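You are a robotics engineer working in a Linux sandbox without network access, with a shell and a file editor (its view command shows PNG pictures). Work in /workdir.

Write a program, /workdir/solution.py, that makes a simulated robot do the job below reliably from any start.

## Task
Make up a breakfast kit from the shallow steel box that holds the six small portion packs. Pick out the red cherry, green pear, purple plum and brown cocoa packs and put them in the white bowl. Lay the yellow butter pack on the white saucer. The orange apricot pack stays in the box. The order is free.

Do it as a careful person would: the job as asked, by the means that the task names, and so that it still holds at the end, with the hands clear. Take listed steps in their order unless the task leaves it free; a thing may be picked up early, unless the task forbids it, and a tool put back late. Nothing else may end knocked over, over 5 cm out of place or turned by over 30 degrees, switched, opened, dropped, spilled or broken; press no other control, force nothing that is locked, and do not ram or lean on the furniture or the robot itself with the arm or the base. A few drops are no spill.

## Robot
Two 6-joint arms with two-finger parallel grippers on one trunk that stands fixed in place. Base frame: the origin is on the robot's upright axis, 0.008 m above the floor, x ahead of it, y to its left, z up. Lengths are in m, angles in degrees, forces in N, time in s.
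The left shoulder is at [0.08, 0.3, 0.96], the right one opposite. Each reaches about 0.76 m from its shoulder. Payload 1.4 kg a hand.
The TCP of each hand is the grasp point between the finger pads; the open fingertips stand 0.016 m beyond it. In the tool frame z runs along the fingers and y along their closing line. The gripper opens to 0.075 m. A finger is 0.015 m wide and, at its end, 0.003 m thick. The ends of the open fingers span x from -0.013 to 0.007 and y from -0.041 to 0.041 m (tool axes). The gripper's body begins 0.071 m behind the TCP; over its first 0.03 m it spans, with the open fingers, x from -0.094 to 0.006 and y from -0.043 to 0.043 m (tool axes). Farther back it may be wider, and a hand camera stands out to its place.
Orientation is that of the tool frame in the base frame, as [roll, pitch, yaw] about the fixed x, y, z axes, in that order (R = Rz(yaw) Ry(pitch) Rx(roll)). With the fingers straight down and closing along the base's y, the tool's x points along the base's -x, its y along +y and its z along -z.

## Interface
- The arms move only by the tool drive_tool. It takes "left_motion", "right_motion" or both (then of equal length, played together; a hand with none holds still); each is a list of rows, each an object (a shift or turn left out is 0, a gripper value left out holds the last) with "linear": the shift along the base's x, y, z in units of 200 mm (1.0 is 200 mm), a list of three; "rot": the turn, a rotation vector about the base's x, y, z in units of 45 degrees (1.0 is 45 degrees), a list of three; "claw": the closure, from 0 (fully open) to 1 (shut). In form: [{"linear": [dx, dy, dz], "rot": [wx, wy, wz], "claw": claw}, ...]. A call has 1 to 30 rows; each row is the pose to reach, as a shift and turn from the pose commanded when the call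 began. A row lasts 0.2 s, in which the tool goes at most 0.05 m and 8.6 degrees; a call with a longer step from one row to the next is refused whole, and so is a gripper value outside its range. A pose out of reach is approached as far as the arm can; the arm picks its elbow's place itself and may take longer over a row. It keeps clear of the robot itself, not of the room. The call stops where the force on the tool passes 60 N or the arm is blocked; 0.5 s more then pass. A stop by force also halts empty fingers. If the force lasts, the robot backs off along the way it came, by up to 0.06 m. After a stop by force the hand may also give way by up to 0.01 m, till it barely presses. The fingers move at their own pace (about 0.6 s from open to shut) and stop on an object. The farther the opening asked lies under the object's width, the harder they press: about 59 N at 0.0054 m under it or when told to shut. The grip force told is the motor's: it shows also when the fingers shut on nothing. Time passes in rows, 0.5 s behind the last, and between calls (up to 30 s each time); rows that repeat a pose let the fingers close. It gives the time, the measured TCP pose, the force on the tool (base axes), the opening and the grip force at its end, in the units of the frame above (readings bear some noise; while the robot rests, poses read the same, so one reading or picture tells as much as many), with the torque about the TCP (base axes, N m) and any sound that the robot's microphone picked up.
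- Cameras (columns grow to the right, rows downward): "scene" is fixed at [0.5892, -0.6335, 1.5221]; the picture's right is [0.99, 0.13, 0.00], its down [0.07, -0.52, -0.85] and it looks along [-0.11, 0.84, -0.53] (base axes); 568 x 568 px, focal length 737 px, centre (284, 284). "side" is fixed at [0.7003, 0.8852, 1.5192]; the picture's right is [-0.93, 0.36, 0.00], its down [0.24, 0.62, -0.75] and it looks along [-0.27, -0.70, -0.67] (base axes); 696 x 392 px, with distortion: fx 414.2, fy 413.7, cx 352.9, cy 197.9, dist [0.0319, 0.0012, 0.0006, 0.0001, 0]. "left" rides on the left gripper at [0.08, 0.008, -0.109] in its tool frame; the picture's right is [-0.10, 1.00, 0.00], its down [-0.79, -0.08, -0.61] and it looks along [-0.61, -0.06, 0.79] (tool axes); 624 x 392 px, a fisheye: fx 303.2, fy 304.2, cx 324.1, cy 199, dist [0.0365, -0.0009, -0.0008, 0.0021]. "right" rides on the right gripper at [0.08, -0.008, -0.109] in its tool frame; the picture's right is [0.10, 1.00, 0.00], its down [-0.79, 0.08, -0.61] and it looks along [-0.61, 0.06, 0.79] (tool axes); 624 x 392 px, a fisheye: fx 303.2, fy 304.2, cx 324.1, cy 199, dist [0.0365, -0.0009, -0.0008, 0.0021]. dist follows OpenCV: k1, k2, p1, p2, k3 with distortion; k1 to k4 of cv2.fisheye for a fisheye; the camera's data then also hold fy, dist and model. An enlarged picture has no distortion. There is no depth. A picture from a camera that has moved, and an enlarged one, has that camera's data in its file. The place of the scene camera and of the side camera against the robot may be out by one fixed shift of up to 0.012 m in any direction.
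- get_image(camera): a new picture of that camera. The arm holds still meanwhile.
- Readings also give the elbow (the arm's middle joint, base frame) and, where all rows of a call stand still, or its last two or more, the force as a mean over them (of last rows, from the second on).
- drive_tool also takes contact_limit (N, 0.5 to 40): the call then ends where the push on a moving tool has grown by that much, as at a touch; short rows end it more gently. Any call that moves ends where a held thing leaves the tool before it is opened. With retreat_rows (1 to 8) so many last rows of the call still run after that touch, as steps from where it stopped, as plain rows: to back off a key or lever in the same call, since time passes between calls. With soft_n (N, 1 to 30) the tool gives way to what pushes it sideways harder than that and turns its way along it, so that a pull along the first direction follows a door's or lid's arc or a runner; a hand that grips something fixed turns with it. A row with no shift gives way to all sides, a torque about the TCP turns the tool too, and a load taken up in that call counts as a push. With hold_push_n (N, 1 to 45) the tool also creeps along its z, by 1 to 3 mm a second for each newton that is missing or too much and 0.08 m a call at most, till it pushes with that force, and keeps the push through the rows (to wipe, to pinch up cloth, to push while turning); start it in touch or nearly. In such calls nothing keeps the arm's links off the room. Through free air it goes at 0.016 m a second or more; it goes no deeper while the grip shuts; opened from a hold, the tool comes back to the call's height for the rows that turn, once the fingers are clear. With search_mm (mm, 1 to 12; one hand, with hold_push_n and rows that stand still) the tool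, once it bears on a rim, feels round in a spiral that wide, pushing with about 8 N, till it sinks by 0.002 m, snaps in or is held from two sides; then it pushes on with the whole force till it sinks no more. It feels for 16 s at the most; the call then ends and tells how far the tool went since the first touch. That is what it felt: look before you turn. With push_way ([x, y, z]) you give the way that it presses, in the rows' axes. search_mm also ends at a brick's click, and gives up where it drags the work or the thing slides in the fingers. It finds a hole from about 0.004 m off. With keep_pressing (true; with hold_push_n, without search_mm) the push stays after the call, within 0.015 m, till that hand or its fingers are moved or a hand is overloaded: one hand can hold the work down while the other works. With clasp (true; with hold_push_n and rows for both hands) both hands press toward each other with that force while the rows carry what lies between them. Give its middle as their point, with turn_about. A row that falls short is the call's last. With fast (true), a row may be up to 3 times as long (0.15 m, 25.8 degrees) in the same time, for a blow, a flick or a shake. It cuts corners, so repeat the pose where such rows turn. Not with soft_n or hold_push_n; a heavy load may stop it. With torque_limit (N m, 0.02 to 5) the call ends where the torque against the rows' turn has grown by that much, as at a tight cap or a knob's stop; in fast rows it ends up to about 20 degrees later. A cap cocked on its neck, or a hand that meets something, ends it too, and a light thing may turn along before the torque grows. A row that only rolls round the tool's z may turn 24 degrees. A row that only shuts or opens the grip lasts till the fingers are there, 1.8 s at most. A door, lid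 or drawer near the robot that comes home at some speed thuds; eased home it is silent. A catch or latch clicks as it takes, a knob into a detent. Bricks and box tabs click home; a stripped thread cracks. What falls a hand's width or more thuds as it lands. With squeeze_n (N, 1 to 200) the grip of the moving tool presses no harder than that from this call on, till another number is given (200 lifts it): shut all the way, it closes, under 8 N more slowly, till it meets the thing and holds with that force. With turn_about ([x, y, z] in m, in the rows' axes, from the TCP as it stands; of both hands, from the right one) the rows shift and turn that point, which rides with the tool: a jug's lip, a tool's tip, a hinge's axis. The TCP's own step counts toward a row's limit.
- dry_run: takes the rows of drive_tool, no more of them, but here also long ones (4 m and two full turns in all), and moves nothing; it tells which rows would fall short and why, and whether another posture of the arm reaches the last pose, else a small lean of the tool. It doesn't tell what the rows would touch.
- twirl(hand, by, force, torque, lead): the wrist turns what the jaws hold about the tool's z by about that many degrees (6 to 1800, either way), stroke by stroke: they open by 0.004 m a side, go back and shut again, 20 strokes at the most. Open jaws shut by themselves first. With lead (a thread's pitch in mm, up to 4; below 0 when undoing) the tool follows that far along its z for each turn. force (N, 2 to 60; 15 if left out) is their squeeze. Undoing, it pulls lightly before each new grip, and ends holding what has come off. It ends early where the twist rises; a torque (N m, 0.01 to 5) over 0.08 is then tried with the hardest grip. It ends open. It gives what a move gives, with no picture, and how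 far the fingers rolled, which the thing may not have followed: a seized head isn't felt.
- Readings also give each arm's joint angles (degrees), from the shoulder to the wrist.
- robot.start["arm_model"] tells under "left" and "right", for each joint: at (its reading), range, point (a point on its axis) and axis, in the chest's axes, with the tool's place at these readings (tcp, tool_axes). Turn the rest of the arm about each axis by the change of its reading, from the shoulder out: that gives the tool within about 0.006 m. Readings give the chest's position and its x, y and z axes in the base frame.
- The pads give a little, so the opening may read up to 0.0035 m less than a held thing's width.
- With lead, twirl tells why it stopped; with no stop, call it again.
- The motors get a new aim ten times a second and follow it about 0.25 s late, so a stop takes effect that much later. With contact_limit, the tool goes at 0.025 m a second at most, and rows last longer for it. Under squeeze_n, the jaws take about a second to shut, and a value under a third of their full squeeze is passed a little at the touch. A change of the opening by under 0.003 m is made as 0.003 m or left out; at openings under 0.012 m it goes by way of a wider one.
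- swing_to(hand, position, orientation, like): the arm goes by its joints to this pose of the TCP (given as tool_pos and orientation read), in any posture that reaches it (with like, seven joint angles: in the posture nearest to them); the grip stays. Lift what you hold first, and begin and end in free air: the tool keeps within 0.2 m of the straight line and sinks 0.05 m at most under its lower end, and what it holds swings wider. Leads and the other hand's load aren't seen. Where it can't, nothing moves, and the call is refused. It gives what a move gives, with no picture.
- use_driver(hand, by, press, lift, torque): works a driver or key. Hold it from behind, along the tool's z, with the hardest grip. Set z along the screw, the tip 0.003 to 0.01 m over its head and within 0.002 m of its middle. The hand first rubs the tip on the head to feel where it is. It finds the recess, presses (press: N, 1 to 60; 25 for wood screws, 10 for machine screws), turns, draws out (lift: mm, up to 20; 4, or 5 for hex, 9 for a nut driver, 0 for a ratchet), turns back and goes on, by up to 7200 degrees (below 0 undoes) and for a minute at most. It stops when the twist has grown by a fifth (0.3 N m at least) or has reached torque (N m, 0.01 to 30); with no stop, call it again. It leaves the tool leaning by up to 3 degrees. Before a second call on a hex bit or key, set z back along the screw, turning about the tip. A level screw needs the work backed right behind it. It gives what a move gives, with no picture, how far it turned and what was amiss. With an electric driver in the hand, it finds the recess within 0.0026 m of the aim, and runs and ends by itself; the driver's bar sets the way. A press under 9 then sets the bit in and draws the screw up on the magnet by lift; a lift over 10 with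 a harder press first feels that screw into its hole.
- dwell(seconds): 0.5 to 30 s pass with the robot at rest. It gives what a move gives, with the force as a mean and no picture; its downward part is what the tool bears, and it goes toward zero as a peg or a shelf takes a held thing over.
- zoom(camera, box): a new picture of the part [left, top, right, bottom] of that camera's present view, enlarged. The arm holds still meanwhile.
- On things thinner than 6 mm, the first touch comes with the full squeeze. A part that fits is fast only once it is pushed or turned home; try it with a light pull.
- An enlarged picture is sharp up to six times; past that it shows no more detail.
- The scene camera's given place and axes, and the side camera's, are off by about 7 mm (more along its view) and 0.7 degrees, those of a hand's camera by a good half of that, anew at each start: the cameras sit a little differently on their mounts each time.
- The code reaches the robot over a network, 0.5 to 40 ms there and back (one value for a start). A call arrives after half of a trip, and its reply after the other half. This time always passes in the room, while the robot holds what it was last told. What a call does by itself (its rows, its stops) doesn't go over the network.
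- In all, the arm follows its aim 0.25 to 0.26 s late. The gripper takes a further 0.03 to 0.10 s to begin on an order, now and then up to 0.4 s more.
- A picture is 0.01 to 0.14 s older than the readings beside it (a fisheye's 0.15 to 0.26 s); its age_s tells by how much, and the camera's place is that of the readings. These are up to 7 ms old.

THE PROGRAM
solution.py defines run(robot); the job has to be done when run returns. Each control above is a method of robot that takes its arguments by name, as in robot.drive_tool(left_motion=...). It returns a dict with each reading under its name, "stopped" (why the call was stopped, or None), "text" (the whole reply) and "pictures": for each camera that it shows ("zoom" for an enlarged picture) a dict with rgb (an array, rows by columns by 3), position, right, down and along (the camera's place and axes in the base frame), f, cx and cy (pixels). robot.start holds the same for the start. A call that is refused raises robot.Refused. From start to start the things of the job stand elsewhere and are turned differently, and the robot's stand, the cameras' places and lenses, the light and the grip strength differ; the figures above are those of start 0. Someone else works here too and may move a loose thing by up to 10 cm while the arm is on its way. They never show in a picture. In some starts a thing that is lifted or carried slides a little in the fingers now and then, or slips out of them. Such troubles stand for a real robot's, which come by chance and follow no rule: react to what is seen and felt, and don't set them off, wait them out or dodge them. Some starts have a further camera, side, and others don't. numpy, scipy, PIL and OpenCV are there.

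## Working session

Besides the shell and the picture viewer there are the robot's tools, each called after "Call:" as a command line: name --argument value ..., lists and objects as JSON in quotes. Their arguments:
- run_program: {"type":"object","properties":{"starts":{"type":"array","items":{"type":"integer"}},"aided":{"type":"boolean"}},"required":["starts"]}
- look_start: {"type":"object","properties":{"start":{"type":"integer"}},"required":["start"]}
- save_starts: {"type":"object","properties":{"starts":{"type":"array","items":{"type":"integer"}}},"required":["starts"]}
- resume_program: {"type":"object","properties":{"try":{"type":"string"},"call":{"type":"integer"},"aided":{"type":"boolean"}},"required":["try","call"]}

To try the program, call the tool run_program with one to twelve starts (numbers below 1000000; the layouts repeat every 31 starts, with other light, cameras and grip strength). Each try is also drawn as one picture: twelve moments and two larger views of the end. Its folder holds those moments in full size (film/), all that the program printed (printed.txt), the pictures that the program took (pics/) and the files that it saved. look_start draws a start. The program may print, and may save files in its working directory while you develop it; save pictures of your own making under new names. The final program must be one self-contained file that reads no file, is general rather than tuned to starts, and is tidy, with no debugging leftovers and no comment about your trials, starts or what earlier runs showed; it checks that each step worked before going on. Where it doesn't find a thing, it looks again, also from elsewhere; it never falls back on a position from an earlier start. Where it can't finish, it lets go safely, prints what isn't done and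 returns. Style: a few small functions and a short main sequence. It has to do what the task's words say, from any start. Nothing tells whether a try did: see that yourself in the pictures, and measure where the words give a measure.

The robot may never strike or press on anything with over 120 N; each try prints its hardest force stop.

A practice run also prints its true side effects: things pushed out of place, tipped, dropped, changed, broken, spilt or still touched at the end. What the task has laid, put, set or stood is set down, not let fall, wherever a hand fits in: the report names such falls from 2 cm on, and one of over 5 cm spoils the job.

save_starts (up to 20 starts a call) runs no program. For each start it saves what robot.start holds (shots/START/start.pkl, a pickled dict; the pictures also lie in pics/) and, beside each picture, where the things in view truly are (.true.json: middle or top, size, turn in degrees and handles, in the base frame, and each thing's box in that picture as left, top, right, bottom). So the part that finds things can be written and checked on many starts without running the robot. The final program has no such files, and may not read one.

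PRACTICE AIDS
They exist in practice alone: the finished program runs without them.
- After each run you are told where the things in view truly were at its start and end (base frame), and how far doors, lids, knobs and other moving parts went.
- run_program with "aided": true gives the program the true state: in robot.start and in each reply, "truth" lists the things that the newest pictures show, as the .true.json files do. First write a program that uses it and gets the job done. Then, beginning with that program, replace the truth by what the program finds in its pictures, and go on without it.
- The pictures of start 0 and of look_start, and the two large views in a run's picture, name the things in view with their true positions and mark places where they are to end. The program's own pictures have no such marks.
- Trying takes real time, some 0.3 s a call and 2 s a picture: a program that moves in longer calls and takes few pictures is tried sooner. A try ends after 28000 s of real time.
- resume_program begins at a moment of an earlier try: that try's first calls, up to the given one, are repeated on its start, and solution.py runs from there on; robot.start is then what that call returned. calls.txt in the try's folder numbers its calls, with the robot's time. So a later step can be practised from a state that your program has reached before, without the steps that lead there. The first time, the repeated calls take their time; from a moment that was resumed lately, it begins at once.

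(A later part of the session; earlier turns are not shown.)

View /workdir/my/a.png

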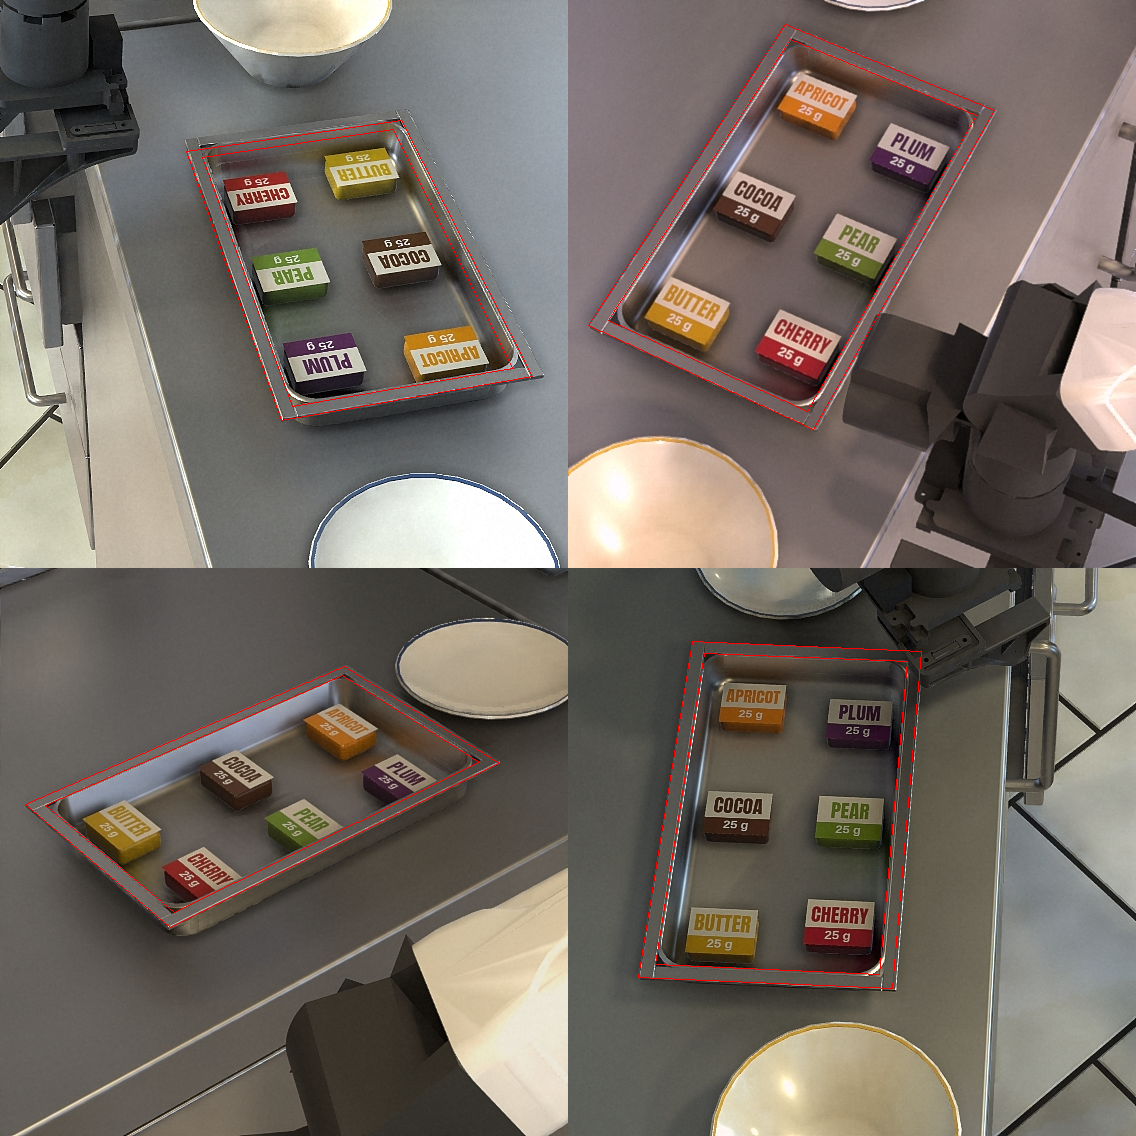

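```bash
cd /workdir; wc -l my/core.py my/arm.py my/job.py my/dev.py; cat my/core.py
```

```text
  354 my/core.py
  122 my/arm.py
  403 my/job.py
   60 my/dev.py
  939 total
"""Breakfast kit: four portion packs go into the bowl, the butter pack onto the saucer.

The fixed cameras give a first map of packs, box and dishes. The hand camera measures each thing
again just before it is used, and the printed lids also show how the hand truly stands.
"""
import base64
import zlib

import cv2
import numpy as np
from scipy.signal import fftconvolve
from scipy.spatial.transform import Rotation

JOB = {"cherry": "bowl", "pear": "bowl", "plum": "bowl", "cocoa": "bowl", "butter": "saucer"}
INK = {"cherry": (0.74, 0.19, 0.25), "pear": (0.54, 0.67, 0.25), "plum": (0.40, 0.21, 0.44),
       "cocoa": (0.39, 0.26, 0.20), "butter": (0.84, 0.67, 0.16), "apricot": (0.97, 0.61, 0.15)}
# The print on the six lids, one bit a pixel, in the order of INK.
PRINT = (
@PRINT@)
LID = dict(zip(INK, np.unpackbits(np.frombuffer(zlib.decompress(base64.b64decode(PRINT)), "u1"))
               .reshape(6, 72, 96).astype("f4")))

# Usual sizes in metres; the pictures give the actual ones.
PACK = np.array([0.0443, 0.0333, 0.0145])
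BOX, BOX_RIM, BOX_FLOOR = np.array([0.265, 0.162, 0.030]), 0.0095, 0.004
DISH_RADIUS = {"bowl": 0.069, "saucer": 0.0655}
DISH_HEIGHT = {"bowl": 0.057, "saucer": 0.019}
DISH_FLAT = {"bowl": 0.5, "saucer": 0.6}
DISH_FLOOR = {"bowl": 0.014, "saucer": 0.009}

SHOULDER, SHOULDER_OFFSET = np.array([0.06, 0.3, 0.96]), 0.02
LINKS, FOREARM_BEND, LONGEST_SPAN = np.array([0.264, 0.2523, 0.074]), 13.76, 0.511
DEAD_BAND = np.array([0.2, 0.8, 0.5, 0.35, 0.25, 0.3])
WRIST_TO_TCP = np.array([0.0441, 0, 0.1663])
FINGERTIP, HAND_CAMERA = np.array([0.005, 0, 0.016]), np.array([0.08, 0, -0.109])
LEVEL_TOOL = np.array([[0, 0, 1.0], [0, 1, 0], [-1, 0, 0]])
FULL_GAP, SQUEEZE = 0.075, 5
AT_FINGERTIPS = [170, 0, 480, 250]
TRAVEL_HEIGHT, HOVER = 0.085, 0.035
UP = np.array([0, 0, 1.0])


class Setback(Exception):
    """A step didn't work out; the pack has to be looked for and taken anew."""


def trace(*a): pass

# ---------------------------------------------------------------- geometry

def rot(axes, *degrees):
    angles = np.stack(np.broadcast_arrays(*degrees), -1)
    turns = Rotation.from_euler(axes, angles.reshape(-1, len(axes)), degrees=True)
    return turns.as_matrix().reshape(angles.shape[:-1] + (3, 3))


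def frame(R=np.eye(3), p=(0, 0, 0)):
    T = np.eye(4)
    T[:3, :3], T[:3, 3] = R, p
    return T


def apply(T, points):
    return points @ T[:3, :3].T + T[:3, 3]


def rotvec(R):
    return Rotation.from_matrix(R).as_rotvec(degrees=True)


def turn(vector):
    return Rotation.from_rotvec(vector, degrees=True).as_matrix()


def heading(vector):
    return np.degrees(np.arctan2(vector[..., 1], vector[..., 0]))


def way(degrees):
    return rot("Z", degrees)[..., 0]


def levelled(T):
    return frame(rot("Z", heading(T[:3, 0])), T[:3, 3])


def along_ray(eye, point, height):
    return eye + (point - eye) * (height - eye[2]) / (point[..., 2:] - eye[2])


def tool_axes(azimuth, tilt, lean=0):
    """Fingers tilted from straight down toward the azimuth, with the camera behind them."""
    return rot("ZXY", azimuth, lean, 90 - tilt) @ LEVEL_TOOL


def combinations(*ranges):
    return [a.ravel() for a in np.meshgrid(*ranges, indexing="ij")]


def block(size, counts=(3, 3, 2)):
    return np.stack(combinations(*[np.linspace(-s / 2, s / 2, n) for s, n in zip(size, counts)]), -1)


def grid(columns, rows, step):
    x, y = np.meshgrid(np.arange(columns) - (columns - 1) / 2, (rows - 1) / 2 - np.arange(rows))
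    return np.stack([x, y, 0 * x], -1) * step


def blur(image, sigma):
    return cv2.GaussianBlur(image, (0, 0), sigma)


def finger_thickness(from_tip):
    return np.interp(from_tip, [0, 0.027, 0.069], [0.003, 0.008, 0.026])


def hand_points(gap):
    """Points on fingers, body and camera, in the tool frame."""
    near, far = np.r_[0:0.04:0.005, 0.04:0.08:0.008], np.r_[0:0.04:0.01]
    finger = FINGERTIP + [0, gap / 2, 0] + np.r_[
        np.c_[0 * near, finger_thickness(near), -near],
        np.c_[-0.011 - 0.85 * far, 0.003 + 0.1 * far, -far], [[0, 0, 0], [-0.011, 0, 0]]]
    body = block([0.11, 0.1, 0.04], (2, 5, 3)) + [-0.044, 0, -0.08]
    stick = np.linspace([0.015, 0, -0.11], [0.075, 0, -0.11], 7)
    camera = block([0.03, 0.044, 0.03], (3, 3, 3)) @ rot("Y", -37.7).T + [0.0885, 0, -0.12]
    return np.r_[finger, finger * [1, -1, 1], body, stick, camera]


# ---------------------------------------------------------------- pictures

class View:
    """A picture with the pose of its camera."""

    def __init__(self, picture, correction=np.eye(4)):
        self.lens = picture
        self.rgb = picture["rgb"].astype("f4")
        self.pale = self.rgb.min(2)
        axes = np.c_[picture["right"], picture["down"], picture["along"]]
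        self.pose = correction @ frame(Rotation.from_matrix(axes).as_matrix(), picture["position"])

    @property
    def eye(self):
        return self.pose[:3, 3]

    def pixel(self, points):
        lens, d = self.lens, (points - self.eye) @ self.pose[:3, :3]
        off_axis = np.hypot(d[..., 0], d[..., 1]) + 1e-9
        if lens.get("model") == "fisheye":
            r, terms = np.arctan2(off_axis, d[..., 2]), lens["dist"][::-1]
        else:
            r, terms = off_axis / np.maximum(d[..., 2], 1e-3), lens.get("dist", [0, 0])[1::-1]
        r = r * np.polyval([*terms, 1], r * r)
        focal = [lens["f"], lens.get("fy", lens["f"])]
        return d[..., :2] * (r / off_axis)[..., None] * focal + [lens["cx"], lens["cy"]]

    def sample(self, image, points):
        at = np.clip(self.pixel(points) - 0.5, -9999, 9999).astype("f4")
        return cv2.remap(image, at[..., 0], at[..., 1], cv2.INTER_LINEAR, borderMode=cv2.BORDER_REPLICATE)

    def shows(self, points):
        at = self.pixel(points)
        return ((at > 0) & (at < self.rgb.shape[1::-1])).all(-1)

    def box_around(self, centre, radius):
        at = self.pixel(centre + radius * way(np.arange(0, 360, 20)))
        return np.clip([at.min(0), at.max(0)], 0, self.rgb.shape[1::-1]).astype(int).ravel().tolist()


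def fit_lid(view, name, lid, scale):
    """Fits a lid's print to the picture: gives how well the word matches, the word, and the pose."""
    step, guess = PACK[0] * scale / 96, lid
    points, bits = grid(96, 72, step)[2:-2, 2:-2], LID[name][2:-2, 2:-2]
    prior = np.diag([0, 0, 10, 3, 3, 0, 0, 0, 0, 0])
    for sigma in np.repeat([5, 3, 2, 1.3], 3):
        seen, model = blur(view.sample(view.pale, apply(lid, points)), sigma), blur(bits, sigma)
        light = np.stack([model, 1 + 0 * model, model * points[..., 0], model * points[..., 1]], -1).reshape(-1, 4)
        weight = np.ones(model.size)
        for _ in range(2):
            shade = np.linalg.lstsq(light * weight[:, None], seen.ravel() * weight, rcond=None)[0]
            gain = max(shade[0], 5)
            miss = (seen.ravel() - light @ shade) / gain
            weight = 1 / np.hypot(1, miss / 0.15)
        down, right = np.gradient((seen / gain + model) / 2, step)
        ray = points - apply(np.linalg.inv(lid), view.eye)
        slope = np.stack([right, -down, (down * ray[..., 1] - right * ray[..., 0]) / ray[..., 2]], -1)
        effect = np.c_[slope.reshape(-1, 3), np.cross(points, slope).reshape(-1, 3), light] * weight[:, None]
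        drift = np.linalg.inv(guess) @ lid
        drift = np.r_[drift[:3, 3], np.radians(rotvec(drift[:3, :3])), np.zeros(4)]
        change = np.linalg.lstsq(np.r_[effect, prior], -np.r_[miss * weight, prior @ drift], rcond=None)[0]
        lid = lid @ frame(turn(np.degrees(change[3:6])), change[:3])
    matches = [(cv2.matchTemplate(seen[6:38, 4:-4], blur(LID[n], sigma)[8:40, 6:-6], cv2.TM_CCOEFF_NORMED).item(), n)
               for n in LID]
    trace("lid", name, *max(matches), sorted(matches)[-2], lid[:3, 3], rotvec(lid[:3, :3] @ guess[:3, :3].T))
    return *max(matches), lid


def lid_guesses(view, plane, reach, scale):
    """Matches, names and rough poses of what looks most like lids in that plane, near its origin."""
    step = PACK[0] * scale / 32
    size = int(2 * reach / step) + 40
    points = apply(plane, grid(size, size, step))
    top = blur(view.sample(view.pale, points) * view.shows(points), 0.8)
    grain = np.random.default_rng(0).normal(0, 3, top.shape).astype("f4")
    prints = {n: blur(cv2.resize(LID[n], (33, 25), interpolation=cv2.INTER_AREA), 0.8)[1:-1, 1:-1] for n in LID}
    matches = {}
    for yaw in range(0, 360, 10):
        warp = cv2.getRotationMatrix2D(((size - 1) / 2,) * 2, -yaw, 1)
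        turned = cv2.warpAffine(top, warp, top.shape) + grain
        for name, small in prints.items():
            match = np.pad(cv2.matchTemplate(turned, small, cv2.TM_CCOEFF_NORMED), [(11, 11), (15, 15)])
            matches[name, yaw] = cv2.warpAffine(match, warp, top.shape, flags=cv2.WARP_INVERSE_MAP)
    for match, at in peaks(np.max(list(matches.values()), 0), points, 12, 0.018):
        name, yaw = max(matches, key=lambda key: matches[key][at])
        if match > 0.45:
            yield match, name, frame(plane[:3, :3] @ rot("Z", yaw), points[at])


def find_lids(view, guesses, scale):
    found = {}
    for _, name, guess in sorted(guesses, key=lambda guess: -guess[0])[:18]:
        if all(np.linalg.norm(guess[:3, 3] - lid[:3, 3]) > 0.012 for lid in found.values()):
            match, read, lid = fit_lid(view, name, guess, scale)
            if match > 0.55 and (read != name or match < 0.85):
                match, read, lid = fit_lid(view, read, lid, scale)
            if match > 0.8:
                found.setdefault(read, lid)
    return found


def ink_map(view, name, points):
    """How much each point has the pack's colour, from 0 to 1."""
    colour = view.sample(blur(view.rgb, 0.8), points) + 4
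    colour /= np.median(view.rgb, (0, 1)) + 4
    tint = colour / colour.sum(-1, keepdims=True) - 1 / 3
    inks = {n: np.divide(ink, sum(ink)) - 1 / 3 for n, ink in INK.items()}
    strength = {n: tint @ ink / np.linalg.norm(ink) for n, ink in inks.items()}
    off_hue = np.arccos((strength[name] / (np.linalg.norm(tint, axis=-1) + 1e-6)).clip(-1, 1))
    share = (3 * strength[name] / np.linalg.norm(inks[name]) - 1).clip(0, 1) * np.exp(-(off_hue / 0.4) ** 4)
    return (share * (strength[name] >= np.max(list(strength.values()), 0)) * view.shows(points)).astype("f4")


def colour_spots(view, name, centre, reach, count):
    """Middles of pack-sized patches of the pack's colour."""
    points = centre + grid(int(reach / 0.0015), int(reach / 0.0015), 0.003)
    ink = ink_map(view, name, points) * (np.linalg.norm(points - centre, axis=-1) < reach)
    return [points[at] for match, at in peaks(blur(ink, 4) - blur(ink, 10), points, count, 0.04) if match > 0.03]


def fit_body(view, name, spot, floor):
    """The pose in which a pack, resting on any face, best covers its colour; None if none does."""
    step, fits = 0.0015, []
    ink = ink_map(view, name, spot + grid(101, 101, step)) - 0.4
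    for face in rot("XY", [180, 90, 0], [0, 0, 90]):
        middle = along_ray(view.eye, spot, floor + np.abs(face[2]) @ PACK / 2)
        for R in rot("Z", np.arange(0, 180, 7.5)) @ face:
            corners = along_ray(view.eye, middle + block(PACK, (2, 2, 2)) @ R.T, spot[2]) - spot
            outline = cv2.convexHull(np.rint(corners[:, :2] * [1, -1] / step + 35).astype("i4"))
            mask = cv2.fillConvexPoly(np.zeros((71, 71), "f4"), outline, 1)
            _, cover, _, (i, j) = cv2.minMaxLoc(cv2.matchTemplate(ink, mask, cv2.TM_CCORR))
            fits.append((cover, cover / mask.sum(), frame(R, middle + np.array([i - 15, 15 - j, 0]) * step)))
    _, share, pose = max(fits, key=lambda fit: fit[0])
    trace("body", name, share, pose[:3, 3], rotvec(pose[:3, :3]))
    return pose if share > 0 else None


def peaks(response, points, count, apart):
    response = response.copy()
    for _ in range(count):
        best = np.unravel_index(response.argmax(), response.shape)
        yield response[best], best
        response[np.linalg.norm(points - points[best], axis=-1) < apart] = -np.inf


def outline_response(view, points, outlines):
    """For each outline (x + iy of its points, and their normals), how well edges follow it everywhere."""
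    step = points[0, 1, 0] - points[0, 0, 0]
    down, right = np.gradient(blur(np.log(view.sample(view.rgb, points) + 10), 0.9), axis=(0, 1))
    edges = ((right - 1j * down) ** 2).sum(-1)
    edges = edges / (np.abs(edges) + 0.001) * view.shows(points)
    for line, normal in outlines:
        half = int(np.abs(line).max() / step) + 1
        kernel = np.zeros((2 * half + 1,) * 2, complex)
        at = half + np.rint([line.imag / step, -line.real / step]).astype(int)
        np.add.at(kernel, tuple(at), np.conj(normal) ** 2 / len(line))
        yield fftconvolve(edges, kernel, "same").real


def find_box(view, centre, yaws):
    """How clearly the box's rim shows near the centre, and its pose."""
    line, normal = [], []
    for inset in (0, BOX_RIM):
        x, y = BOX[:2] / 2 - inset
        for out, far, half in ((1, x, y), (-1, x, y), (1j, y, x), (-1j, y, x)):
            run_along = np.arange(0.012 - half, half - 0.012, 0.001)
            line += list(out * (far + 1j * run_along))
            normal += [out] * len(run_along)
    points = centre + grid(360, 360, 0.0012)
    outlines = [(np.multiply(line, z), np.multiply(normal, z)) for z in np.exp(1j * np.radians(yaws))]
    hits = [next(peaks(r, points, 1, 0)) for r in outline_response(view, points, outlines)]
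    best = np.argmax([match for match, _ in hits])
    return hits[best][0], frame(rot("Z", yaws[best]), points[hits[best][1]])


def find_circles(view, centre, reach, radii, count):
    size = int(2 * (reach + max(radii)) / 0.003)
    points, ring = centre + grid(size, size, 0.003), np.exp(2j * np.pi * np.arange(150) / 150)
    response = np.max(list(outline_response(view, points, [(r * ring, ring) for r in radii])), 0)
    return [points[at] for match, at in peaks(response, points, count, 0.03) if match > 0.2]


def fit_rim(view, centre, radius):
    """Fits the coloured line on a white dish's rim: (centre, radius, the line's warmth) or None."""
    angle = np.arange(0, 360, 3.0)
    out, a = way(angle), np.radians(angle)
    terms = np.c_[np.cos(a), np.sin(a), 1 + 0 * a, np.cos(2 * a), np.sin(2 * a)]
    shape, pale = np.array([0, 0, radius, 0, 0]), np.log(view.pale + 10)
    for width in (0.014, 0.009, 0.005, 0.003):
        radii = (terms @ shape)[:, None] + np.arange(-width, width, 0.0004)
        ring = centre + out[:, None] * radii[..., None]
        drop = view.sample(pale, ring - 0.001 * out[:, None]) - view.sample(pale, ring + 0.001 * out[:, None])
        first = (drop / np.maximum(drop.max(1, keepdims=True), 0.15)).clip(0, 0.5) - np.linspace(0, 0.1, drop.shape[1])
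        at = np.arange(len(a)), first.argmax(1)
        edge, clear = radii[at], (drop[at] > 0.07) & view.shows(ring[at])
        for spread in (0.004, 0.002, 0.001, 0.001):
            weight = clear / (1 + ((terms @ shape - edge) / max(spread, width / 5)) ** 2)
            shape = np.linalg.lstsq(np.r_[terms * weight[:, None], np.diag([0, 0, 0.2, 1, 1])],
                                    np.r_[edge * weight, 0, 0, 0.2 * radius, 0, 0], rcond=None)[0]
    good = clear & (np.abs(terms @ shape - edge) < 0.0015)
    if good.mean() < 0.3:
        return None
    line, inside = (view.sample(view.rgb, (centre + out * (edge + d)[:, None])[None, good])[0] + 5
                    for d in (0.0013, -0.003))
    warmth = np.mean(np.log(line / inside) @ [1, 0, -1])
    trace("rim", centre + [*shape[:2], 0], shape[2:] * 1000, good.mean(), warmth, np.median(inside, 0))
    return centre + [*shape[:2], 0], shape[2], warmth


def mount_error(view, tool, gap):
    """How clearly the dark fingertips show, and the camera's shift that puts them where they are."""
    corners = FINGERTIP + [[0, 0.0078, -0.027], [0, 0.003, 0], [0, 0, 0], [-0.011, 0, 0], [-0.031, 0, -0.024]]
    edges = [(a + (b - a) * t, b - a) for a, b, n in zip(corners, corners[1:], (12, 3, 5, 8))
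             for t in np.linspace(0.1, 0.9, n)]
    points, along = np.swapaxes(edges, 0, 1)
    points = points + [0, gap / 2, 0]
    points, along = apply(tool, np.r_[points, points * [1, -1, 1]]), np.r_[along, along * [-1, 1, -1]] @ tool[:3, :3].T
    out = np.cross(points - view.eye, along)
    out *= 0.0006 / np.linalg.norm(out, axis=1, keepdims=True)
    image, best = np.log(blur(view.rgb.mean(2), 1) + 10), np.zeros(3)
    for size, counts in (([0.02, 0.02, 0.036], (21, 21, 37)), ([0.0025, 0.0025, 0.004], (11, 11, 17))):
        shifts = best + block(size, counts) @ view.pose[:3, :3].T
        at = points - shifts[:, None]
        contrast = np.tanh((view.sample(image, at + out) - view.sample(image, at - out)) / 0.25).mean(1)
        best = shifts[contrast.argmax()]
    return contrast.max(), best @ tool[:3, :3]
```

```bash
cd /workdir; cat my/arm.py; cat my/dev.py; cat my/b.sh my/tr.sh
```

```text
# ---------------------------------------------------------------- the arm

class Arm:
    """One arm. Its pose is the reading, turned by the skew that its camera has measured."""

    def __init__(self, robot, hand):
        self.robot, self.hand, self.reading = robot, hand, robot.start
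        self.shoulder = SHOULDER * [1, 1 if hand == "left" else -1, 1]
        self.skew, self.mount, self.mount_clarity = np.eye(3), np.zeros(3), 0.4
        self.dead_band, self.lead = DEAD_BAND, np.zeros(6)
        self.home, self.load = self.pose, None

    @property
    def pose(self):
        R = rot("xyz", *self.reading[self.hand + "_orientation"])
        return frame(self.skew @ R, self.reading[self.hand + "_tool_pos"])

    @property
    def gap(self):
        return self.reading[self.hand + "_grip_width"]

    def points(self):
        return np.r_[hand_points(self.gap), np.zeros((0, 3)) if self.load is None else self.load]

    def joints(self, R, p):
        """Joint angles for tool poses, and the span from shoulder to wrist that they need."""
        R = self.skew.T @ R
        wrist = p - R @ WRIST_TO_TCP - self.shoulder
        M = rot("Z", -heading(wrist)) @ R @ LEVEL_TOOL.T
        pitch = np.arctan2(-M[..., 2, 0], M[..., 0, 0])
        yaw, roll = np.arcsin(M[..., 1, 0].clip(-1, 1)), np.arctan2(-M[..., 1, 2], M[..., 1, 1])
        upper, fore, last = LINKS
        z = np.hypot(wrist[..., 0], wrist[..., 1]) - SHOULDER_OFFSET - 1j * wrist[..., 2] - last * np.exp(1j * pitch)
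        elbow = np.arccos(((abs(z) ** 2 - upper ** 2 - fore ** 2) / (2 * upper * fore)).clip(-1, 1))
        lift = np.angle(z) - np.angle(upper + fore * np.exp(1j * elbow))
        bend = pitch - lift - elbow - np.radians(FOREARM_BEND)
        return np.stack([heading(wrist), *np.degrees([lift, elbow, bend, yaw, roll])], -1), abs(z)

    def angles(self, pose):
        return self.joints(pose[:3, :3], pose[:3, 3])[0]

    def pose_at(self, q):
        pitches = np.cumsum(q[1:4]) + [0, 0, FOREARM_BEND]
        z = SHOULDER_OFFSET + LINKS @ np.exp(1j * np.radians(pitches))
        R = rot("Z", q[0]) @ rot("YZX", pitches[2], q[4], q[5]) @ LEVEL_TOOL
        return frame(self.skew @ R, self.shoulder + way(q[0]) * z.real - UP * z.imag + R @ WRIST_TO_TCP)

    def strain(self, R, p):
        """A cost for tool poses: 0 within easy reach, infinite out of reach."""
        q, span = self.joints(R, p)
        possible = (np.abs(q[..., [0, 3, 4, 5]]) < [100, 82, 75, 110]).all(-1) & (span < LONGEST_SPAN)
        return np.where(possible, np.maximum(span - 0.495, 0) / 0.016, np.inf)

    def above(self, pose, height):
        """The pose raised by that much, and drawn in as far as the reach demands."""
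        R, p = pose[:3, :3], pose[:3, 3] + height * UP
        for _ in range(3):
            q, span = self.joints(R, p)
            p = p - way(q[0]) * max(span - LONGEST_SPAN, 0)
        return frame(R, p)

    def clear_of(self, pose, level):
        return self.above(pose, max(level - apply(pose, self.points())[:, 2].min(), 0))

    def path(self, start, goal):
        steps = int(max(np.linalg.norm(goal[:3, 3] - start[:3, 3]) / 0.025,
                        np.linalg.norm(rotvec(goal[:3, :3] @ start[:3, :3].T)) / 4)) + 2
        return [self.pose_at(q) for q in np.linspace(self.angles(start), self.angles(goal), steps + 1)[1:]]

    def drive(self, poses, gap=None):
        """Plays the poses from the measured one on; each joint is led by the dead band of its friction."""
        for first in range(0, len(poses), 29):
            q, lead_before, rows = self.angles(self.pose), self.lead, []
            aim = self.pose_at(q + self.lead)
            for pose in poses[first:first + 29]:
                q, step = self.angles(pose), self.angles(pose) - q
                self.lead = (self.lead + 10 * step).clip(-self.dead_band, self.dead_band)
                T = self.pose_at(q + self.lead)
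                rows.append({"linear": ((T[:3, 3] - aim[:3, 3]) / 0.2).tolist(),
                             "rot": (rotvec(T[:3, :3] @ aim[:3, :3].T) @ self.skew / 45).tolist(),
                             **({} if gap is None else {"claw": float(1 - min(gap / FULL_GAP, 1))})})
            self.reading = self.robot.drive_tool(**{self.hand + "_motion": rows + rows[-1:]}, squeeze_n=SQUEEZE)
            miss = q - self.angles(self.pose)
            trace("drive", self, pose, miss, self.lead - lead_before)
            if self.reading["stopped"]:
                raise Setback(self.reading["stopped"])

    def move(self, goal, gap=None):
        self.drive(self.path(self.pose, goal), gap)

    def travel(self, goal, level, gap=None):
        """Goes up to the level, across, and down to the goal; straight there if it is about underneath."""
        if np.linalg.norm((goal - self.pose)[:2, 3]) < 0.012 and np.abs(goal - self.pose)[:3, :3].max() < 0.15:
            return self.move(goal, gap)
        if apply(self.pose, self.points())[:, 2].min() < level - 0.008:
            self.move(self.clear_of(self.pose, level))
        over = self.clear_of(goal, level)
        self.drive([self.clear_of(T, level) for T in self.path(self.pose, over)], gap)
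        if over[2, 3] > goal[2, 3]:
            self.move(goal)

    def set_gap(self, gap):
        self.drive([self.pose] * 7, gap)

    def look(self, box=None):
        picture = take_picture(self.robot, self.hand, box)
        tool = self.pose
        about_tcp = frame(self.skew, tool[:3, 3] - self.skew @ tool[:3, 3])
        if self.mount_clarity < 0.85 and self.load is None and box == AT_FINGERTIPS:
            clarity, mount = mount_error(View(picture, about_tcp), tool, self.gap)
            trace("mount", clarity, mount * 1000)
            if clarity > self.mount_clarity:
                self.mount_clarity, self.mount = clarity, mount
        return View(picture, frame(p=tool[:3, :3] @ self.mount) @ about_tcp)


def take_picture(robot, camera, box=None):
    if box is None:
        return robot.get_image(camera=camera)["pictures"][camera]
    return robot.zoom(camera=camera, box=box)["pictures"]["zoom"]


# ---- development harness
import pickle, traceback, time
np.set_printoptions(precision=3, suppress=True, linewidth=250)
LOG, TRUTH, NPIC, DRV = [], {}, [0], []
def _f(x):
    if isinstance(x, dict): return ' '.join(f'{k}={_f(v)}' for k, v in x.items())
    if isinstance(x, (float, np.floating)): return f'{x:.3g}'
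    return str(x)
def _err(scene, n):
    key = {'box': 'fruit pan', 'bowl': 'cereal bowl', 'saucer': 'saucer'}.get(n, n + ' portion')
    if key not in TRUTH: return f'{n[:3]} {scene.place(n)}'
    t = TRUTH[key]; c = np.array(t['centre'])
    if n not in INK: c[2] = t['foot_top_z'][1]
    return f'{n[:3]} {np.round((scene.place(n) - c) * 1000).astype(int)}'
OUT = []
def say(*a): OUT.append(' '.join(_f(x) for x in a))
def trace(tag, *a):
    if tag == 'drive':
        arm, T, miss, dl = a; o = ''; DRV.append((T, arm.pose, miss, dl)); r = arm.reading; P = arm.pose
        say(f'#{NPIC[0]} to', T[:3, 3], 'tilt', np.degrees(np.arccos(-T[2, 2])), 'err', np.round((P[:3, 3] - T[:3, 3]) * 1000, 1), 'Fz', r[arm.hand + '_wrist_force'][2], 'gap', arm.gap, o, r['stopped'] or '', [f'{k}:{v}' for k, v in r.items() if 'reach' in k or 'sound' in k or 'hear' in k] or '')
    elif tag == 'survey':
        s = a[0]; say('survey scale', s.scale, s.radius, *[_err(s, n) for n in s.pose])
    elif tag == 'packs':
        arm, s, names = a; say(f'  #{NPIC[0]} packs skew', np.round(rotvec(arm.skew), 1), *[_err(s, n) for n in names + ['box']])
    elif tag == 'dish': say(f'  #{NPIC[0]} dish', _err(a[0], a[1]), *a[2:])
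    elif tag == 'lid':
        if a[1] > 0.55: say('      lid', *a)
    else: say('  ', tag, *a)
class Spy:
    def __init__(s, robot): s.robot = robot; s.start = robot.start; s.Refused = robot.Refused; s.see(robot.start)
    def see(s, r):
        for t in r.get('truth') or []:
            old = TRUTH.get(t['name'])
            if old and 'size' in t and t['name'] != 'egg' and np.linalg.norm(np.subtract(old['centre'], t['centre'])) > 0.003: say('        TRUE', t['name'], t['centre'], t['yaw'], t['tilt'], 'was', old['centre'])
            TRUTH[t['name']] = t
    def __getattr__(s, k):
        def call(**kw):
            r = getattr(s.robot, k)(**kw); NPIC[0] += 1; s.see(r); return r
        return call
_look = Arm.look
def look(self, box=None):
    v = _look(self, box)
    LOG.append(dict(n=NPIC[0], lens={k: x for k, x in v.lens.items() if k != 'rgb'}, pose=v.pose, tool=self.pose, gap=self.gap, truth=dict(TRUTH), scene=pickle.loads(pickle.dumps(SC[0].__dict__)) if SC else None))
    return v
Arm.look = look
SC = []
_init = Scene.__init__
def init(self): _init(self); SC[:] = [self]
Scene.__init__ = init
_run, _print = run, print
def print(*a): say('PRINT', *a); SAID.append(' '.join(map(str, a)))
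SAID = []
def run(robot):
    t = time.process_time(); LOG.clear(); DRV.clear(); TRUTH.clear(); OUT.clear(); NPIC[0] = 0
    try: _run(Spy(robot))
    except Exception: print(traceback.format_exc()[-900:])
    _print('; '.join(dict.fromkeys(x[:60] for x in SAID[:-1]))[:400], len(SAID), SAID[-1:]); SAID.clear()
    open('trace.txt', 'w').write('\n'.join(OUT) + '\n'); pickle.dump(LOG, open('log.pkl', 'wb')); pickle.dump(DRV, open('drv.pkl', 'wb'))
cd /workdir; python3 my/build.py my/lib.py core.py arm.py job.py && python3 my/build.py solution.py core.py arm.py job.py dev.py && python3 -c "import solution"
#!/bin/bash
grep -v '  lid \|  rim ' /workdir/runs/$1/trace.txt | sed 's/ portion//; s/  */ /g' | cut -c1-${4:-170} | sed -n "${2:-1},${3:-1000}p"
```

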